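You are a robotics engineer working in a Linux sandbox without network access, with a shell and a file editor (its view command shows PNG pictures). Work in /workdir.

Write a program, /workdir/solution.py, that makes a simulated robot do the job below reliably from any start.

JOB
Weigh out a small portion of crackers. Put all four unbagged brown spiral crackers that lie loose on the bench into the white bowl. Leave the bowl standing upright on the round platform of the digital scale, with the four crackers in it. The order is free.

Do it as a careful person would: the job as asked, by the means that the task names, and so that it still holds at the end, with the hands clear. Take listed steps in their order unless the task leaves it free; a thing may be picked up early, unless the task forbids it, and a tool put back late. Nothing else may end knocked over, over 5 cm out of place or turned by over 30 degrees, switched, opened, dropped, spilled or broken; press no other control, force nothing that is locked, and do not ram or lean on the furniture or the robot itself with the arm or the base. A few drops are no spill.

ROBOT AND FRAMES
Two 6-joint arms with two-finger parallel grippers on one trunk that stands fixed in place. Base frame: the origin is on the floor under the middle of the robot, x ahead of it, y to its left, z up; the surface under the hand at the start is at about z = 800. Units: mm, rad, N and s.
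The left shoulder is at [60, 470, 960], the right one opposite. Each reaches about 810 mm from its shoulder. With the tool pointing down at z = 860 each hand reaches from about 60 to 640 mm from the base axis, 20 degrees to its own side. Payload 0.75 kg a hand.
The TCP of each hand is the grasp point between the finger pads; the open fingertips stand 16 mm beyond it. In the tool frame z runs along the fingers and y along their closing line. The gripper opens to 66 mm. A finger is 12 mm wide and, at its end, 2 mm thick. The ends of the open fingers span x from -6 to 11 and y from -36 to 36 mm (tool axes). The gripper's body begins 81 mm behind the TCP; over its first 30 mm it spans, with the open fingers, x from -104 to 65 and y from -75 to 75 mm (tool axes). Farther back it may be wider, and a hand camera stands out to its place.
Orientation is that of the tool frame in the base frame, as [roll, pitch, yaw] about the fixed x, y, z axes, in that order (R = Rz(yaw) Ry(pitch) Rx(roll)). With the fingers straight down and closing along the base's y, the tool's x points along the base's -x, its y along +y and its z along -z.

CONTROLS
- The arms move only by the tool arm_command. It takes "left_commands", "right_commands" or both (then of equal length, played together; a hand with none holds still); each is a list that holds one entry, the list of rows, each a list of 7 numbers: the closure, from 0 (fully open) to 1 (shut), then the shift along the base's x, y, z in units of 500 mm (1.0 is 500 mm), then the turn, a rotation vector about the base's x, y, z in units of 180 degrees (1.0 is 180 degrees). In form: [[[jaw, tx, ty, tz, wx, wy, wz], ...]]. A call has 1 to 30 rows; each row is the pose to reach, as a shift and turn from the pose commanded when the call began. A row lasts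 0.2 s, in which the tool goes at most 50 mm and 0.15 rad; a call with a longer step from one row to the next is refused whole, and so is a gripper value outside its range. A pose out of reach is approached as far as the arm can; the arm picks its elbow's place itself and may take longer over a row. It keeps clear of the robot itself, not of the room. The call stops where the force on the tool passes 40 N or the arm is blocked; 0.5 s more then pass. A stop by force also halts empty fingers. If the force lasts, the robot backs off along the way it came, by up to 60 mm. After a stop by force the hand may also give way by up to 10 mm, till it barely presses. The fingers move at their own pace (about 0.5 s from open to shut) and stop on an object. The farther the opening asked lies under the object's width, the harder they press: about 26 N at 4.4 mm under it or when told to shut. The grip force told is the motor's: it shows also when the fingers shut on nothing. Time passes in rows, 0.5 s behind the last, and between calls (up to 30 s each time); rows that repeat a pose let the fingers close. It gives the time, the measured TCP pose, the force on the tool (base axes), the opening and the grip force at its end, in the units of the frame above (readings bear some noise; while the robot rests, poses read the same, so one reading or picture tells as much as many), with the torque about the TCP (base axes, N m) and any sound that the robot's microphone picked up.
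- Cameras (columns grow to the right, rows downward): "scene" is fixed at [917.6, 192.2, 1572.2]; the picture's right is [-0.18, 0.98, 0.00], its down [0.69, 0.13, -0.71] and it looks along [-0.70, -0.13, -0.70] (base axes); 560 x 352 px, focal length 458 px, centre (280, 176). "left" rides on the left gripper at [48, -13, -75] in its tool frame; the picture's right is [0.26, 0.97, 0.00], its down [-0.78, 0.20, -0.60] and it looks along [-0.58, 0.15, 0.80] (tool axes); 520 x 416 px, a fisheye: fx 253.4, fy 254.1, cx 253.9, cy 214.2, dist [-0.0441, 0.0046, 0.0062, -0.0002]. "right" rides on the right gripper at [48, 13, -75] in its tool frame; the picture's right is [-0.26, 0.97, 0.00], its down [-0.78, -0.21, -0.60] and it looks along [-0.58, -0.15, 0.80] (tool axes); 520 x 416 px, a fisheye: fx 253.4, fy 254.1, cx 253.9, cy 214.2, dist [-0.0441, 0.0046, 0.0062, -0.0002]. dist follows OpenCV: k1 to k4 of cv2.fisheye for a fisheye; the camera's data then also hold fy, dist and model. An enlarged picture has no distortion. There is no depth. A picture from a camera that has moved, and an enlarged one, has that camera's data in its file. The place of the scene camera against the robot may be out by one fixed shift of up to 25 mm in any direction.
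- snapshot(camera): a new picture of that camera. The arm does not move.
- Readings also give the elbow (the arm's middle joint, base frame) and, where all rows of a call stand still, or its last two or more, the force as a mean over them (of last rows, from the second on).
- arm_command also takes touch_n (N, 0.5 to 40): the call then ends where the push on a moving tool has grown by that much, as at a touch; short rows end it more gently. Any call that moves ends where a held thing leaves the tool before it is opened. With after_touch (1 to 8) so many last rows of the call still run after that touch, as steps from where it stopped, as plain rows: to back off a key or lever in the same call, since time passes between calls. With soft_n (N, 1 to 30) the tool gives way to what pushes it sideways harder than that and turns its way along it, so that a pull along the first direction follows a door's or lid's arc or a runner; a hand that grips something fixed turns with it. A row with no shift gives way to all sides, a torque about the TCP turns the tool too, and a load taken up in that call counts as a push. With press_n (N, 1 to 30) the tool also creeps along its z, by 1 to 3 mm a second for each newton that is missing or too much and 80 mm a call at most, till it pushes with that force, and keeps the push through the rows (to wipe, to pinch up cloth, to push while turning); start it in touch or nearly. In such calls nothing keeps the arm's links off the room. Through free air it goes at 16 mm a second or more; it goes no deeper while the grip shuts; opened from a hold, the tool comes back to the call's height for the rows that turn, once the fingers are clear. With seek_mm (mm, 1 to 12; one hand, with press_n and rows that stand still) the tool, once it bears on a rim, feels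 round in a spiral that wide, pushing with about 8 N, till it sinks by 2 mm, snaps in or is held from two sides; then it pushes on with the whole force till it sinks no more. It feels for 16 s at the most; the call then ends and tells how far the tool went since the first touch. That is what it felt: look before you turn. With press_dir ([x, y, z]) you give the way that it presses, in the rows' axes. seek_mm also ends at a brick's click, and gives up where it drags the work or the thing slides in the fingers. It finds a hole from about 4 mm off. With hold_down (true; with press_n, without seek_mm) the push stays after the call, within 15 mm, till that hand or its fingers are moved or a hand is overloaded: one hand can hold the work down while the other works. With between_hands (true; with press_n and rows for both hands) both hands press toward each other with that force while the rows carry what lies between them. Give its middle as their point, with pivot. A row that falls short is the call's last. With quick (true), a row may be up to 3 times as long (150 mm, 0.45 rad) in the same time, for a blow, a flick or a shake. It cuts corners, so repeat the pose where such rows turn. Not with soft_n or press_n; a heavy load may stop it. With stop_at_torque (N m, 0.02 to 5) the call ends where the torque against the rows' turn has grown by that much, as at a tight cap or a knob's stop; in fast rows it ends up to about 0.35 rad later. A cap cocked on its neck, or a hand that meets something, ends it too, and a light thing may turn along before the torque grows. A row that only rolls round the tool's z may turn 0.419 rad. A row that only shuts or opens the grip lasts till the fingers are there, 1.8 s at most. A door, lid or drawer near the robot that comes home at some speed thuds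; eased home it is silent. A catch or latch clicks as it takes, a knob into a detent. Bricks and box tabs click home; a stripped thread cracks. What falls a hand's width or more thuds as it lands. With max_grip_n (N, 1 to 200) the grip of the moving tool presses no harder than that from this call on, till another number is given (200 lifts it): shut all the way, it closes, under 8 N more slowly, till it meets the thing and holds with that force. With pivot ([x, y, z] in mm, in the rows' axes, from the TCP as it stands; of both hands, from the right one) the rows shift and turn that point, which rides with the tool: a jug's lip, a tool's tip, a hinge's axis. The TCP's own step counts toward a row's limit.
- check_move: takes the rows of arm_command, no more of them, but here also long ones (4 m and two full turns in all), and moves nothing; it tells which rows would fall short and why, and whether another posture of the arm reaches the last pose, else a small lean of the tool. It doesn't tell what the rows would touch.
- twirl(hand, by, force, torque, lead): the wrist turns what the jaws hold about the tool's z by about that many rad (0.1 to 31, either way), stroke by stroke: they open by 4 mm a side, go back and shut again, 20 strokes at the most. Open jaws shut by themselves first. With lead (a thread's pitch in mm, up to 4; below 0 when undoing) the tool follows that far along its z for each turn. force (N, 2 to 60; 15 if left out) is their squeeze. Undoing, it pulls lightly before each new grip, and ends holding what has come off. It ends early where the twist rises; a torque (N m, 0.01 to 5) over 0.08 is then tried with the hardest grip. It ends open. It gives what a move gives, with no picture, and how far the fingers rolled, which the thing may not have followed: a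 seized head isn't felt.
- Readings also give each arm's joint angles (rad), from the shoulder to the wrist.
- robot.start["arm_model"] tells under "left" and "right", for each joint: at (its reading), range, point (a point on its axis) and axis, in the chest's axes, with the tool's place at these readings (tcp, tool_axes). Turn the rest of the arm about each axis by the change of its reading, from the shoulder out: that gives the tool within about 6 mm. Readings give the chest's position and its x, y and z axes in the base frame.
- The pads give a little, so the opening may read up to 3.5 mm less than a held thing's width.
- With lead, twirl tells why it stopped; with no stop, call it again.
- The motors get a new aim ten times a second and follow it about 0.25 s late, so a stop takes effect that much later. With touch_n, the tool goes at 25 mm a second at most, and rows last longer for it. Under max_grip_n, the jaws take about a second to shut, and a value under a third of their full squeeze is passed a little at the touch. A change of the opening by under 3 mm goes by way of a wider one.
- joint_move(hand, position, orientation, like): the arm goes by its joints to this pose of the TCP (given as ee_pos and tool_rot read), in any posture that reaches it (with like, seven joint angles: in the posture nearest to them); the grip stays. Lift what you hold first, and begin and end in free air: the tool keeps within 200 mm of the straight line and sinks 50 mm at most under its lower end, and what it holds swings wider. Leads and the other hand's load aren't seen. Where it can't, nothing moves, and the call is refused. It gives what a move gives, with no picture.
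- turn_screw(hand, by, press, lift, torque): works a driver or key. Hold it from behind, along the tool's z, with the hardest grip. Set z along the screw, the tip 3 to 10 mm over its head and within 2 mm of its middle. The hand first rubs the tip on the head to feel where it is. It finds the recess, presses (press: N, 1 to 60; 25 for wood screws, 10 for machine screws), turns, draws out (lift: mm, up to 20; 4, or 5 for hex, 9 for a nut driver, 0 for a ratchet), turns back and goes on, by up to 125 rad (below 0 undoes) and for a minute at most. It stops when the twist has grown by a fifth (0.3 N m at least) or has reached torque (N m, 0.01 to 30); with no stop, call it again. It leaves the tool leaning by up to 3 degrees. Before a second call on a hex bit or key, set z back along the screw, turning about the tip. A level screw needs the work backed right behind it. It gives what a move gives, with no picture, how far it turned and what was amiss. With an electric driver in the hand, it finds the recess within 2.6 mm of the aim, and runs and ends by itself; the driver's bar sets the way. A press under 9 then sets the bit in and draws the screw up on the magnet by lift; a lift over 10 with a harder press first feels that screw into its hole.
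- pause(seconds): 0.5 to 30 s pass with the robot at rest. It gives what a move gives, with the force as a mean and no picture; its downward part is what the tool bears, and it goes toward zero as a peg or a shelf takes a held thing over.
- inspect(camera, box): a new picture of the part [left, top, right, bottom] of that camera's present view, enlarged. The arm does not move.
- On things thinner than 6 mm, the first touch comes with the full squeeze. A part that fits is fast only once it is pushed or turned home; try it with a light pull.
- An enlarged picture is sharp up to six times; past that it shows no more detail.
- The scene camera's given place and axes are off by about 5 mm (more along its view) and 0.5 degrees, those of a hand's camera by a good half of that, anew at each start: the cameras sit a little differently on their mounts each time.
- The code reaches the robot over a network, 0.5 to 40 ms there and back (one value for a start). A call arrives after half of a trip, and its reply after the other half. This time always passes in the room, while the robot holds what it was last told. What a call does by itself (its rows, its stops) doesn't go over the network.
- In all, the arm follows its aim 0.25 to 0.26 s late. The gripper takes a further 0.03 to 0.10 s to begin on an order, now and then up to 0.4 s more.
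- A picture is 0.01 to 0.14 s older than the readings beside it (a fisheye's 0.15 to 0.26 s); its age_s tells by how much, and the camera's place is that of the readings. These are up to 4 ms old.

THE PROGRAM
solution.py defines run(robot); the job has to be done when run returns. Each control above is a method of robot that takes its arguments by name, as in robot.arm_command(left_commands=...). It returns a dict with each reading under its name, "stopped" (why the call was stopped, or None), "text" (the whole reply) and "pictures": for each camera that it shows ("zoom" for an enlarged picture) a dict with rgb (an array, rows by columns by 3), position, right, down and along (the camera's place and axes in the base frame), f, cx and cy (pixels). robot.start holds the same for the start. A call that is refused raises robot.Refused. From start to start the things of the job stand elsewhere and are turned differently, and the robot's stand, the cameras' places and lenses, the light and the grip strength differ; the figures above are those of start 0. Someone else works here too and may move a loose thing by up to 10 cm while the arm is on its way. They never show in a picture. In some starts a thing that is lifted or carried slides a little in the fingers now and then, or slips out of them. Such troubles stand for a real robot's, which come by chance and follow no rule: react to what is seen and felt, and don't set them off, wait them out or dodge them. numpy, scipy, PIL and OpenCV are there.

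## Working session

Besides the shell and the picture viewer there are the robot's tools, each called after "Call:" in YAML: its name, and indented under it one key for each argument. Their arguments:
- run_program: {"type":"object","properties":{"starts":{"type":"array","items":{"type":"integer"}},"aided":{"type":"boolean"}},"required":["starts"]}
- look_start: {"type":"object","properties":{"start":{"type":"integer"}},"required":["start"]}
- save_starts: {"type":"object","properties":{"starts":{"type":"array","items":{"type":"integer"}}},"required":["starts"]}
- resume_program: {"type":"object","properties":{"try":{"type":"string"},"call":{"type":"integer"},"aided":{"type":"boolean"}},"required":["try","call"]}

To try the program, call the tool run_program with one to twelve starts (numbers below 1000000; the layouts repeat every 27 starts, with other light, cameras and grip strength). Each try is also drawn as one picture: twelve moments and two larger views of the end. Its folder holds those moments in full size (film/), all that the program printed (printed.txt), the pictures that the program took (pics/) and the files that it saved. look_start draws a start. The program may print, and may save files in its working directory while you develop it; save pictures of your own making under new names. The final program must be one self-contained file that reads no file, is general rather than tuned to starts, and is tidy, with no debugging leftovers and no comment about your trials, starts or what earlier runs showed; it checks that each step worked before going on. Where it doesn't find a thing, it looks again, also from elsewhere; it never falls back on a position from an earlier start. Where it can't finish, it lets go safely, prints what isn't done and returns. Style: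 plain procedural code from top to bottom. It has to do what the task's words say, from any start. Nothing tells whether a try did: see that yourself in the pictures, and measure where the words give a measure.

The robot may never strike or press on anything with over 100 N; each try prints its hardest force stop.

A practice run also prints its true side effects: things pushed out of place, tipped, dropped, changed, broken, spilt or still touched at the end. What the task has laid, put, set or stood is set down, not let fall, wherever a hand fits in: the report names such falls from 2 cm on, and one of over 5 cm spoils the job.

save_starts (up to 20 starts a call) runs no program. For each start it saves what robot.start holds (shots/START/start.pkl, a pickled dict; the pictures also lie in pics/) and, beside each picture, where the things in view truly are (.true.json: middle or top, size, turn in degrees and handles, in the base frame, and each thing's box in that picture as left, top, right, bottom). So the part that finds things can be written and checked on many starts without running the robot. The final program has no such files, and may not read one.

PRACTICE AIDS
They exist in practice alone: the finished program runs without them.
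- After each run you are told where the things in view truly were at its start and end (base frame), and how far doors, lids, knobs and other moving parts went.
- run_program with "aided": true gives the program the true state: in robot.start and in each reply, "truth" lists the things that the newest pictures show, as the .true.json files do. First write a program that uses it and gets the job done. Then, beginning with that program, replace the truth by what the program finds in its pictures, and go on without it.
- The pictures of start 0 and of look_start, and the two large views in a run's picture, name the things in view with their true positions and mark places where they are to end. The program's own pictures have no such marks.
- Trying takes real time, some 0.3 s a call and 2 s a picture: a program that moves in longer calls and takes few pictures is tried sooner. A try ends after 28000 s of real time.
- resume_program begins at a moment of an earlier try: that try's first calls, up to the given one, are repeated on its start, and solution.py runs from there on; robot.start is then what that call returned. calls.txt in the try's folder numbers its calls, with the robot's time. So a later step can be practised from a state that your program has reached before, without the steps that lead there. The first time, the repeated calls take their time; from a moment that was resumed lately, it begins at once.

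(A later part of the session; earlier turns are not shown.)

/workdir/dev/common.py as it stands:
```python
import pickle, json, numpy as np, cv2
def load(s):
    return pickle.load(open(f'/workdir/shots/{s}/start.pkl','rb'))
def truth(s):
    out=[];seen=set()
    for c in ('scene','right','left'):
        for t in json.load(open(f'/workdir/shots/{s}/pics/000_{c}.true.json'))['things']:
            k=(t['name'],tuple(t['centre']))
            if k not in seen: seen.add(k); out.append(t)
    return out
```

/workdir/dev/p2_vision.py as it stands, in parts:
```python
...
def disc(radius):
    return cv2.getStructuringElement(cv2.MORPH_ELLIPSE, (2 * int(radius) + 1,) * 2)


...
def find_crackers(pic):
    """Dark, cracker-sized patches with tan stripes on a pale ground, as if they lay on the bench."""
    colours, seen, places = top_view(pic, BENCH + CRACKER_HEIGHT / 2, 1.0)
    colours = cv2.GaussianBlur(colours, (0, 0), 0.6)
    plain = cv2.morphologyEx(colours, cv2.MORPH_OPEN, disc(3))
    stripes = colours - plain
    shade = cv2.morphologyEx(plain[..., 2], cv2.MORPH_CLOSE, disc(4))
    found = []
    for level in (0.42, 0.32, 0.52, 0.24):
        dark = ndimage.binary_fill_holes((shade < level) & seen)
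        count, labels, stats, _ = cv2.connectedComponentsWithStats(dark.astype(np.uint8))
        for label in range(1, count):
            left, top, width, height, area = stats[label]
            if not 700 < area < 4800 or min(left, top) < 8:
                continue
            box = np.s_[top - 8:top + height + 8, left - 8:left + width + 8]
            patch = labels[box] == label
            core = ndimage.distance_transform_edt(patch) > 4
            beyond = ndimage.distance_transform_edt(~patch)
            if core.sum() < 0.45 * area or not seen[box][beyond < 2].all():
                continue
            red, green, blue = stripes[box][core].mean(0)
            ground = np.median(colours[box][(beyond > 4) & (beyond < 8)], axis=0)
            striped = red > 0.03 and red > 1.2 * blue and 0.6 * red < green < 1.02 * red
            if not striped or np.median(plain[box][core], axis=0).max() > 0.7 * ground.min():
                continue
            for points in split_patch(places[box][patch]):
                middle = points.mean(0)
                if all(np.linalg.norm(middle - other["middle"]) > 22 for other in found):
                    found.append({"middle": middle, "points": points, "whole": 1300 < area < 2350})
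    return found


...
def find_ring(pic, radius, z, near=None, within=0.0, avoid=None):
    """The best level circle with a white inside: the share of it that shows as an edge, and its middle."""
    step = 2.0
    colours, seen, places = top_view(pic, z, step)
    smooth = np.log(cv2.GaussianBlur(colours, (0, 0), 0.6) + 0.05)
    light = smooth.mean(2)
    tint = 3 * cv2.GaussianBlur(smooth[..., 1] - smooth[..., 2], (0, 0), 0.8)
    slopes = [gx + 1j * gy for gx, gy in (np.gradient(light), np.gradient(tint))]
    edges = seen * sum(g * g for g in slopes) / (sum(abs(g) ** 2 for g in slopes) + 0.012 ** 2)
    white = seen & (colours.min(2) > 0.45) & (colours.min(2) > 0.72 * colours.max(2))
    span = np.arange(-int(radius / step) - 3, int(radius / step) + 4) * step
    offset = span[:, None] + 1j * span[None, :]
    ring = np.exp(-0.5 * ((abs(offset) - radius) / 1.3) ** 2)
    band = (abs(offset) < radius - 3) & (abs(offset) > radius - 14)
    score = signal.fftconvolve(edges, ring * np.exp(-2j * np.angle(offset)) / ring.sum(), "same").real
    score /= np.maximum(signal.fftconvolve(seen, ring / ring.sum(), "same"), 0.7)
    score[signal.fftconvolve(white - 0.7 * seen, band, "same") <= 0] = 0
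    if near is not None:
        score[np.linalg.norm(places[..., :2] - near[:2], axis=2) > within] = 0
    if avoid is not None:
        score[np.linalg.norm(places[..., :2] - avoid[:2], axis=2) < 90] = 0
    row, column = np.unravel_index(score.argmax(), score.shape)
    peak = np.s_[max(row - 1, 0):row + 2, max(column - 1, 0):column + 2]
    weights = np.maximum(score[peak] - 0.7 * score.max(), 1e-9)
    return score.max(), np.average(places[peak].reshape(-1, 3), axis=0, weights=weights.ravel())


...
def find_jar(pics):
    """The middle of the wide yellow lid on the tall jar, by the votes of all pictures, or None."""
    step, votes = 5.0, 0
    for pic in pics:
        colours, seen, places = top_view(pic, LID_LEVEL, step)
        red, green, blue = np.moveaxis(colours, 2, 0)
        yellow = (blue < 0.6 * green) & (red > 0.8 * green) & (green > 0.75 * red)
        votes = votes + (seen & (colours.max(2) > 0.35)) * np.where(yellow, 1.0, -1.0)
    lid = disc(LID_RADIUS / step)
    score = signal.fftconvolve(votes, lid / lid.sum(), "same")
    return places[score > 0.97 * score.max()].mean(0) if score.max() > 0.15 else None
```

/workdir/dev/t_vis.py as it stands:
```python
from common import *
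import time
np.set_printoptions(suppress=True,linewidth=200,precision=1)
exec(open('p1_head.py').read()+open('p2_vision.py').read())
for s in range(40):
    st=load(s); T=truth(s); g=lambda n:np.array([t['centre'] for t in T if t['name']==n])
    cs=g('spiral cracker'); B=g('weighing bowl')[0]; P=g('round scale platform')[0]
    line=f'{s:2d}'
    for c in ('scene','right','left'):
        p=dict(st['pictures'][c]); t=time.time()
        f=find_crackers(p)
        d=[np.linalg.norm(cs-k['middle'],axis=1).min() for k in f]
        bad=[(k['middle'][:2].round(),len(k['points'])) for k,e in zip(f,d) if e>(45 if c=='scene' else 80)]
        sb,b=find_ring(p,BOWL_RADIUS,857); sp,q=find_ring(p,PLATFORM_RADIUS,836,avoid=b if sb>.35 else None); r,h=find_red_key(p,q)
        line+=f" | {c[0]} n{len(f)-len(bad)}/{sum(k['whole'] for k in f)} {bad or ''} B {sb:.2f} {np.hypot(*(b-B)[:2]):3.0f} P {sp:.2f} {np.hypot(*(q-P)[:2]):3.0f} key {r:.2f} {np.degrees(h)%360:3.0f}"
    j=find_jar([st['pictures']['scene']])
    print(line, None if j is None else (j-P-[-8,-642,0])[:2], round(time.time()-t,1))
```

View /tmp/m.png

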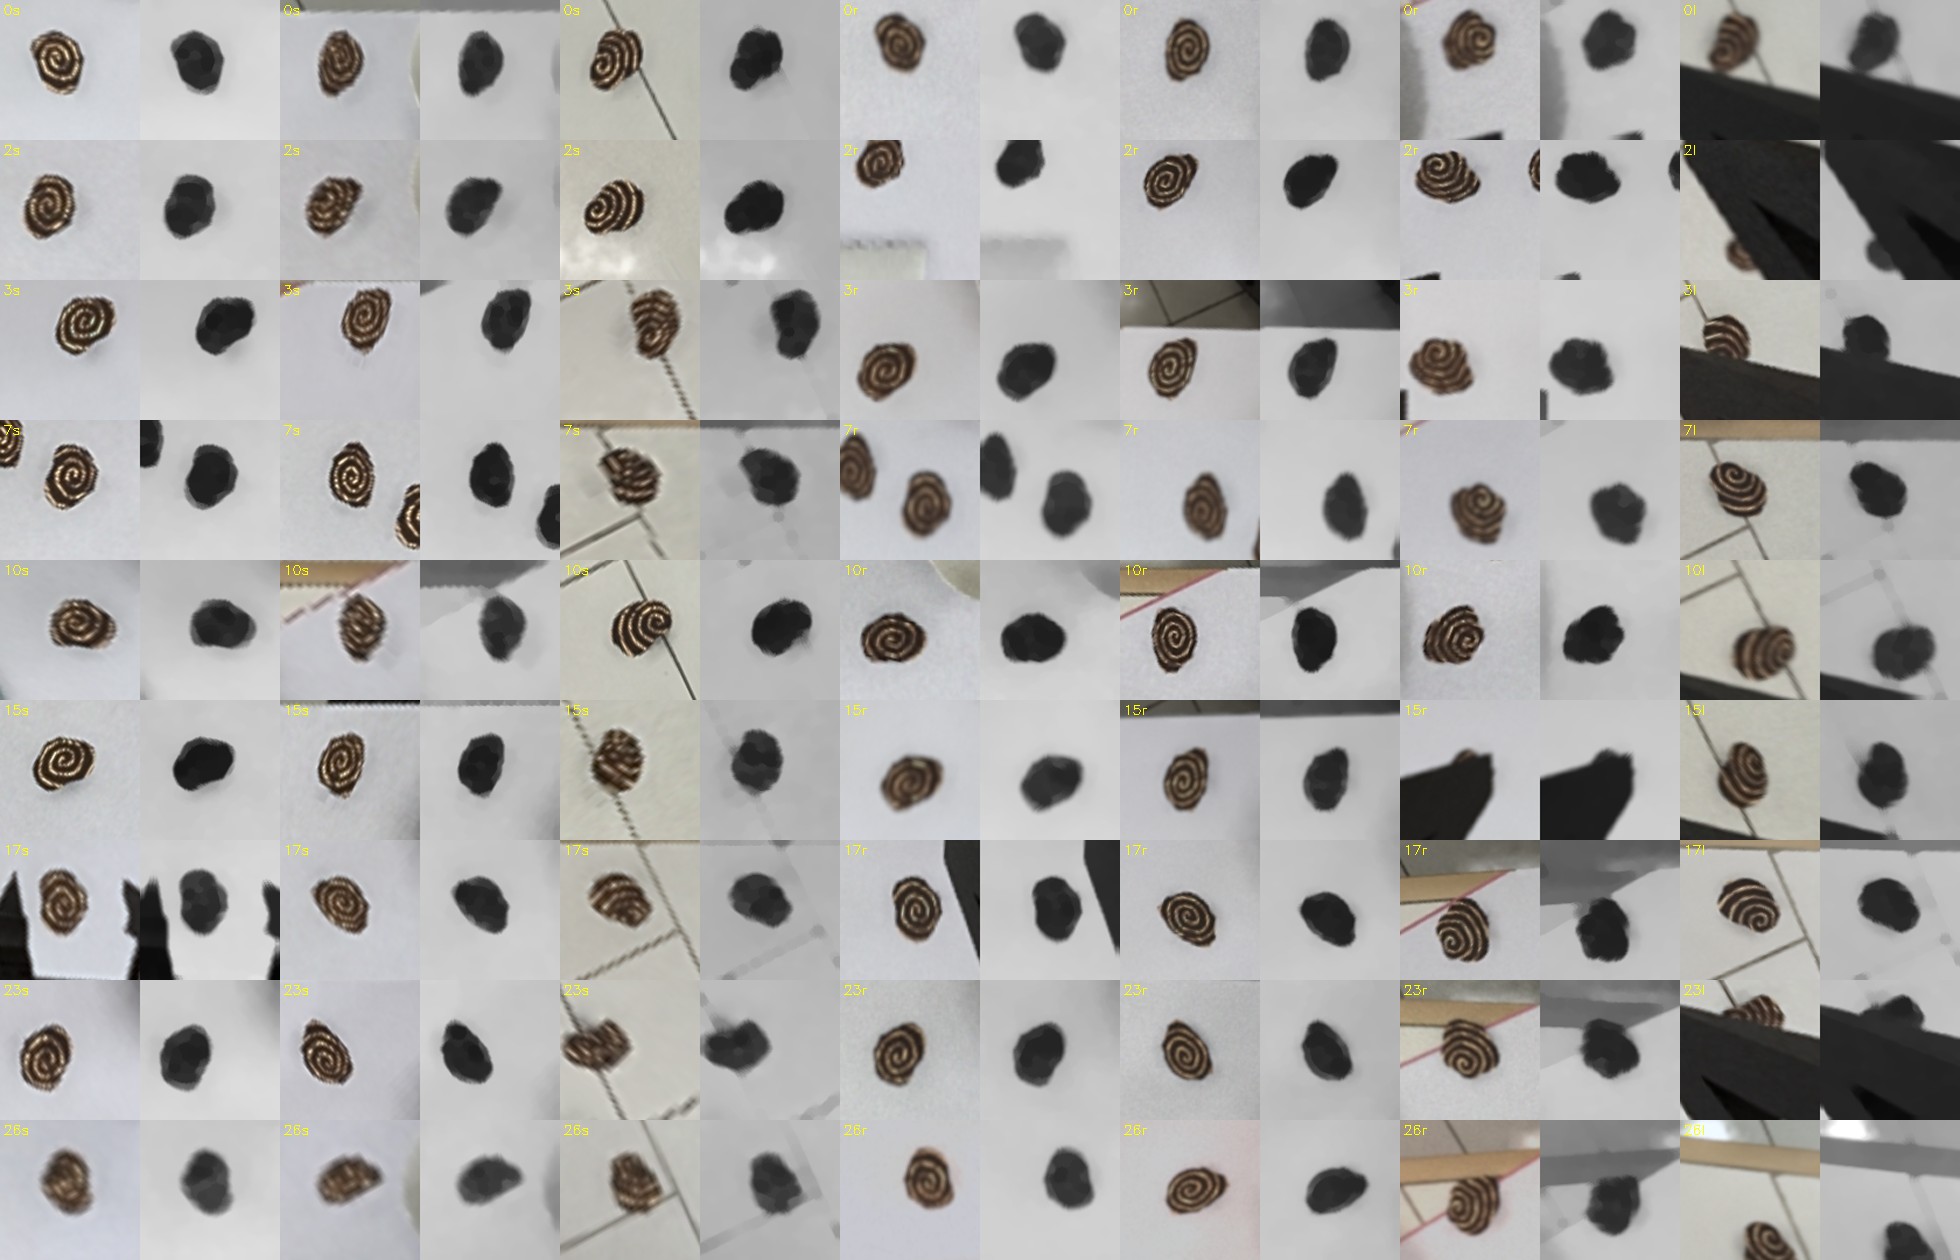

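```bash
cd /workdir/dev; python3 - <<'E'
s=open('p2_vision.py').read()
s=s.replace('''    plain = cv2.morphologyEx(colours, cv2.MORPH_OPEN, disc(3))
    stripes = colours - plain
    shade = cv2.morphologyEx(plain[..., 2], cv2.MORPH_CLOSE, disc(4))
''','''    grey = colours[..., 1:].mean(2)
    plain = cv2.morphologyEx(grey, cv2.MORPH_OPEN, disc(3))
    shade = cv2.morphologyEx(plain, cv2.MORPH_CLOSE, disc(4))
''').replace("(0.42, 0.32, 0.52, 0.24)","(0.45, 0.35, 0.55, 0.26)")
s=s.replace('''            red, green, blue = stripes[box][core].mean(0)
            ground = np.median(colours[box][(beyond > 4) & (beyond < 8)], axis=0)
            striped = red > 0.03 and red > 1.2 * blue and 0.6 * red < green < 1.02 * red
            if not striped or np.median(plain[box][core], axis=0).max() > 0.7 * ground.min():
                continue
''','''            red, green, blue = colours[box][core].mean(0)
            brown = red > 1.15 * blue and max(0.6 * red, 0.95 * blue) < green < 0.96 * red
            striped = (grey[box] - plain[box])[core].mean() > 0.012
            ground = np.percentile(grey[box][(beyond > 3) & (beyond < 8)], 35)
            if not (brown and striped) or np.median(plain[box][core]) > 0.55 * ground:
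                continue
''')
s=s.replace('''    white = seen & (colours.min(2) > 0.45) & (colours.min(2) > 0.72 * colours.max(2))
''','''    red, green, blue = np.moveaxis(colours, 2, 0)
    white = seen & (blue > 0.45) & (colours.min(2) > 0.72 * colours.max(2)) & (red > 0.96 * blue)
''')
s=s.replace('''    score = signal.fftconvolve(edges, ring * np.exp(-2j * np.angle(offset)) / ring.sum(), "same").real
''','''    score = sum(signal.fftconvolve(abs(edges) * np.exp(1j * k * np.angle(edges)),
                                   ring * np.exp(-2j * k * np.angle(offset)), "same").real
                for k in (1, 3)) / (2 * ring.sum())
''')
open('p2_vision.py','w').write(s)
E
python3 t_vis.py | sed 's/key [-0-9. ]*//g'
```

```text
 0 | s n4/4  B 0.82  12 P 0.72  14 | r n4/3  B 0.73  12 P 0.23 205 | l n0/0  B 0.89  13 P 0.80  15 [-4.5 -3. ] 0.3
 1 | s n4/4  B 0.80  23 P 0.79  23 | r n3/3  B 0.24 262 P 0.33 208 | l n2/2  B 0.34 145 P 0.77  26 [ 2. 30.] 0.3
 2 | s n4/4  B 0.72  14 P 0.76  15 | r n4/2  B 0.57  36 P 0.26 228 | l n2/2  B 0.73   9 P 0.68  24 [ -5.2 -12.5] 0.3
 3 | s n4/5 [(array([761., 136.]), 1302)] B 0.70  26 P 0.76  27 | r n4/4  B 0.82  24 P 0.28 493 | l n1/1  B 0.63  17 P 0.24 653 [-22.7   8.4] 0.3
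 4 | s n4/4  B 0.70  13 P 0.75  10 | r n2/2  B 0.80  18 P 0.43  46 | l n2/2  B 0.69  20 P 0.67  43 None 0.3
 5 | s n4/4  B 0.74  17 P 0.77  14 | r n4/4  B 0.68  11 P 0.34 438 | l n2/2  B 0.58  15 P 0.76  36 [  6.3 -21.3] 0.3
 6 | s n4/4  B 0.71  14 P 0.78  12 | r n2/2  B 0.78   3 P 0.31 108 | l n3/3  B 0.45  13 P 0.62  28 None 0.3
 7 | s n4/6 [(array([708.,  81.]), 709), (array([744.,  88.]), 698)] B 0.72  11 P 0.63  10 | r n3/3  B 0.79   7 P 0.26 206 | l n2/2  B 0.86   9 P 0.88  10 None 0.3
 8 | s n4/4  B 0.79  14 P 0.75  15 | r n3/4 [(array([389., 181.]), 1537)] B 0.73   7 P 0.51  13 | l n3/3  B 0.72  10 P 0.78  17 [-11.4   2.6] 0.4
 9 | s n4/4  B 0.60   9 P 0.70   6 | r n2/2  B 0.67   3 P 0.21 174 | l n1/0  B 0.61  19 P 0.72  19 None 0.3
10 | s n4/4  B 0.72  12 P 0.78  11 | r n3/3  B 0.69  14 P 0.24 182 | l n2/2  B 0.84   6 P 0.88  12 [-4.  21.5] 0.3
11 | s n4/4  B 0.72  16 P 0.70  18 | r n2/2  B 0.92   7 P 0.76  22 | l n2/1  B 0.66   9 P 0.79  18 [-8.2  0.8] 0.3
12 | s n4/4  B 0.70   8 P 0.78   5 | r n2/2  B 0.49  20 P 0.53  18 | l n4/4  B 0.74   7 P 0.72  13 None 0.4
13 | s n4/4  B 0.73   8 P 0.72  12 | r n3/3  B 0.62  15 P 0.27  69 | l n2/2  B 0.80  22 P 0.85  20 None 0.3
14 | s n4/4  B 0.71  27 P 0.78  22 | r n4/4  B 0.65  11 P 0.29 594 | l n2/1  B 0.37 231 P 0.58 224 None 0.3
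15 | s n4/4  B 0.70  11 P 0.65  13 | r n3/2  B 0.65   3 P 0.23 261 | l n3/3  B 0.74   6 P 0.86   9 [-4.5 -5.5] 0.3
16 | s n4/4 [(array([718., 138.]), 655), (array([752., 144.]), 639)] B 0.75  16 P 0.67  14 | r n3/3  B 0.77   1 P 0.27 263 | l n2/2  B 0.81   7 P 0.81  14 None 0.3
17 | s n4/4  B 0.87  10 P 0.81   7 | r n3/3  B 0.74   8 P 0.35 440 | l n2/2  B 0.90  12 P 0.79  11 None 0.3
18 | s n4/4  B 0.70  12 P 0.77  14 | r n3/3  B 0.25  48 P 0.36 230 | l n1/0  B 0.38 196 P 0.58 196 [-1.6 15. ] 0.3
19 | s n4/4  B 0.74  20 P 0.66  17 | r n1/1  B 0.20 572 P 0.22 934 | l n2/0  B 0.35  61 P 0.46 221 [18.8 -2.2] 0.4
20 | s n4/4  B 0.73  16 P 0.66  16 | r n2/2  B 0.60  28 P 0.35  63 | l n3/3  B 0.88   7 P 0.81   3 None 0.3
21 | s n4/4  B 0.75  12 P 0.69  12 | r n3/3  B 0.89   8 P 0.47  14 | l n1/0  B 0.54  12 P 0.78  20 [-7.6 -2.4] 0.4
22 | s n4/4  B 0.69   9 P 0.60   8 | r n3/3  B 0.55  10 P 0.29 812 | l n3/1  B 0.39 176 P 0.37 197 None 0.3
23 | s n4/4  B 0.75  22 P 0.73  24 | r n3/3  B 0.32  30 P 0.42 220 | l n2/2  B 0.65   6 P 0.80  10 None 0.3
24 | s n4/4  B 0.76  13 P 0.65  13 | r n3/4 [(array([360., 165.]), 1498)] B 0.80  16 P 0.63  31 | l n4/3  B 0.56  14 P 0.83   5 None 0.4
25 | s n4/4  B 0.74  22 P 0.74  22 | r n1/1  B 0.53 347 P 0.32 245 | l n2/2  B 0.66  18 P 0.80   6 [  5.1 -28.3] 0.3
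26 | s n4/3  B 0.77   8 P 0.77   6 | r n3/3  B 0.74  11 P 0.43 407 | l n2/1  B 0.57  23 P 0.64  37 [-7.7 -1.6] 0.3
27 | s n4/4  B 0.71  14 P 0.76  12 | r n3/3  B 0.87   9 P 0.24  37 | l n2/2  B 0.87  12 P 0.76  18 None 0.3
28 | s n4/4  B 0.82  12 P 0.74  12 | r n3/3  B 0.40   6 P 0.24 602 | l n3/3  B 0.34 169 P 0.75  23 None 0.3
29 | s n4/4  B 0.57  17 P 0.75  18 | r n3/5 [(array([ 746., -160.]), 932), (array([ 758., -196.]), 1299), (array([760., -45.]), 1735), (array([759., -91.]), 1603)] B 0.63  39 P 0.27 461 | l n1/1  B 0.85   5 P 0.75  16 [ -7.2 -14.3] 0.3
30 | s n4/4  B 0.60  29 P 0.77  25 | r n3/3  B 0.63  39 P 0.59  56 | l n2/2  B 0.63  16 P 0.82  13 [-17.7 -10.1] 0.3
31 | s n4/4  B 0.73  20 P 0.75  19 | r n4/3  B 0.80  19 P 0.30 867 | l n3/3  B 0.71  12 P 0.75  30 [ -3.7 -21.3] 0.4
32 | s n4/3 [(array([750.,  68.]), 1048)] B 0.69  12 P 0.79  13 | r n4/4  B 0.34  45 P 0.33 243 | l n2/1  B 0.36  26 P 0.28 471 [10.5 22. ] 0.4
33 | s n5/5  B 0.76  12 P 0.64  12 | r n2/2  B 0.69   4 P 0.26 269 | l n2/2  B 0.69   8 P 0.78  24 None 0.3
34 | s n4/4  B 0.80  21 P 0.83  21 | r n3/3  B 0.78   6 P 0.24 284 | l n2/2  B 0.79  11 P 0.89  12 [18.8 -7.2] 0.4
35 | s n4/4  B 0.80  16 P 0.74  16 | r n3/3  B 0.46  12 P 0.20 116 | l n3/3  B 0.45  10 P 0.79  23 [ 6.3 13.7] 0.3
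36 | s n4/4  B 0.77  14 P 0.77  15 | r n3/4 [(array([406., 123.]), 1565)] B 0.71  10 P 0.23 790 | l n2/2  B 0.64  24 P 0.76  34 None 0.3
37 | s n4/6 [(array([722., 160.]), 787), (array([760., 159.]), 628)] B 0.75   8 P 0.65   9 | r n2/2  B 0.73  12 P 0.21 697 | l n1/1  B 0.76   2 P 0.82  12 [ -0.3 -14.7] 0.3
38 | s n4/4  B 0.76  10 P 0.68   7 | r n2/2  B 0.88   4 P 0.79  16 | l n2/2  B 0.85  10 P 0.80  16 None 0.3
39 | s n4/4  B 0.73  19 P 0.79  13 | r n2/2 [(array([ 762., -180.]), 1328), (array([ 759., -232.]), 1569)] B 0.56  18 P 0.57  22 | l n2/2  B 0.65  14 P 0.87  12 [-18.2  -6.1] 0.3
```

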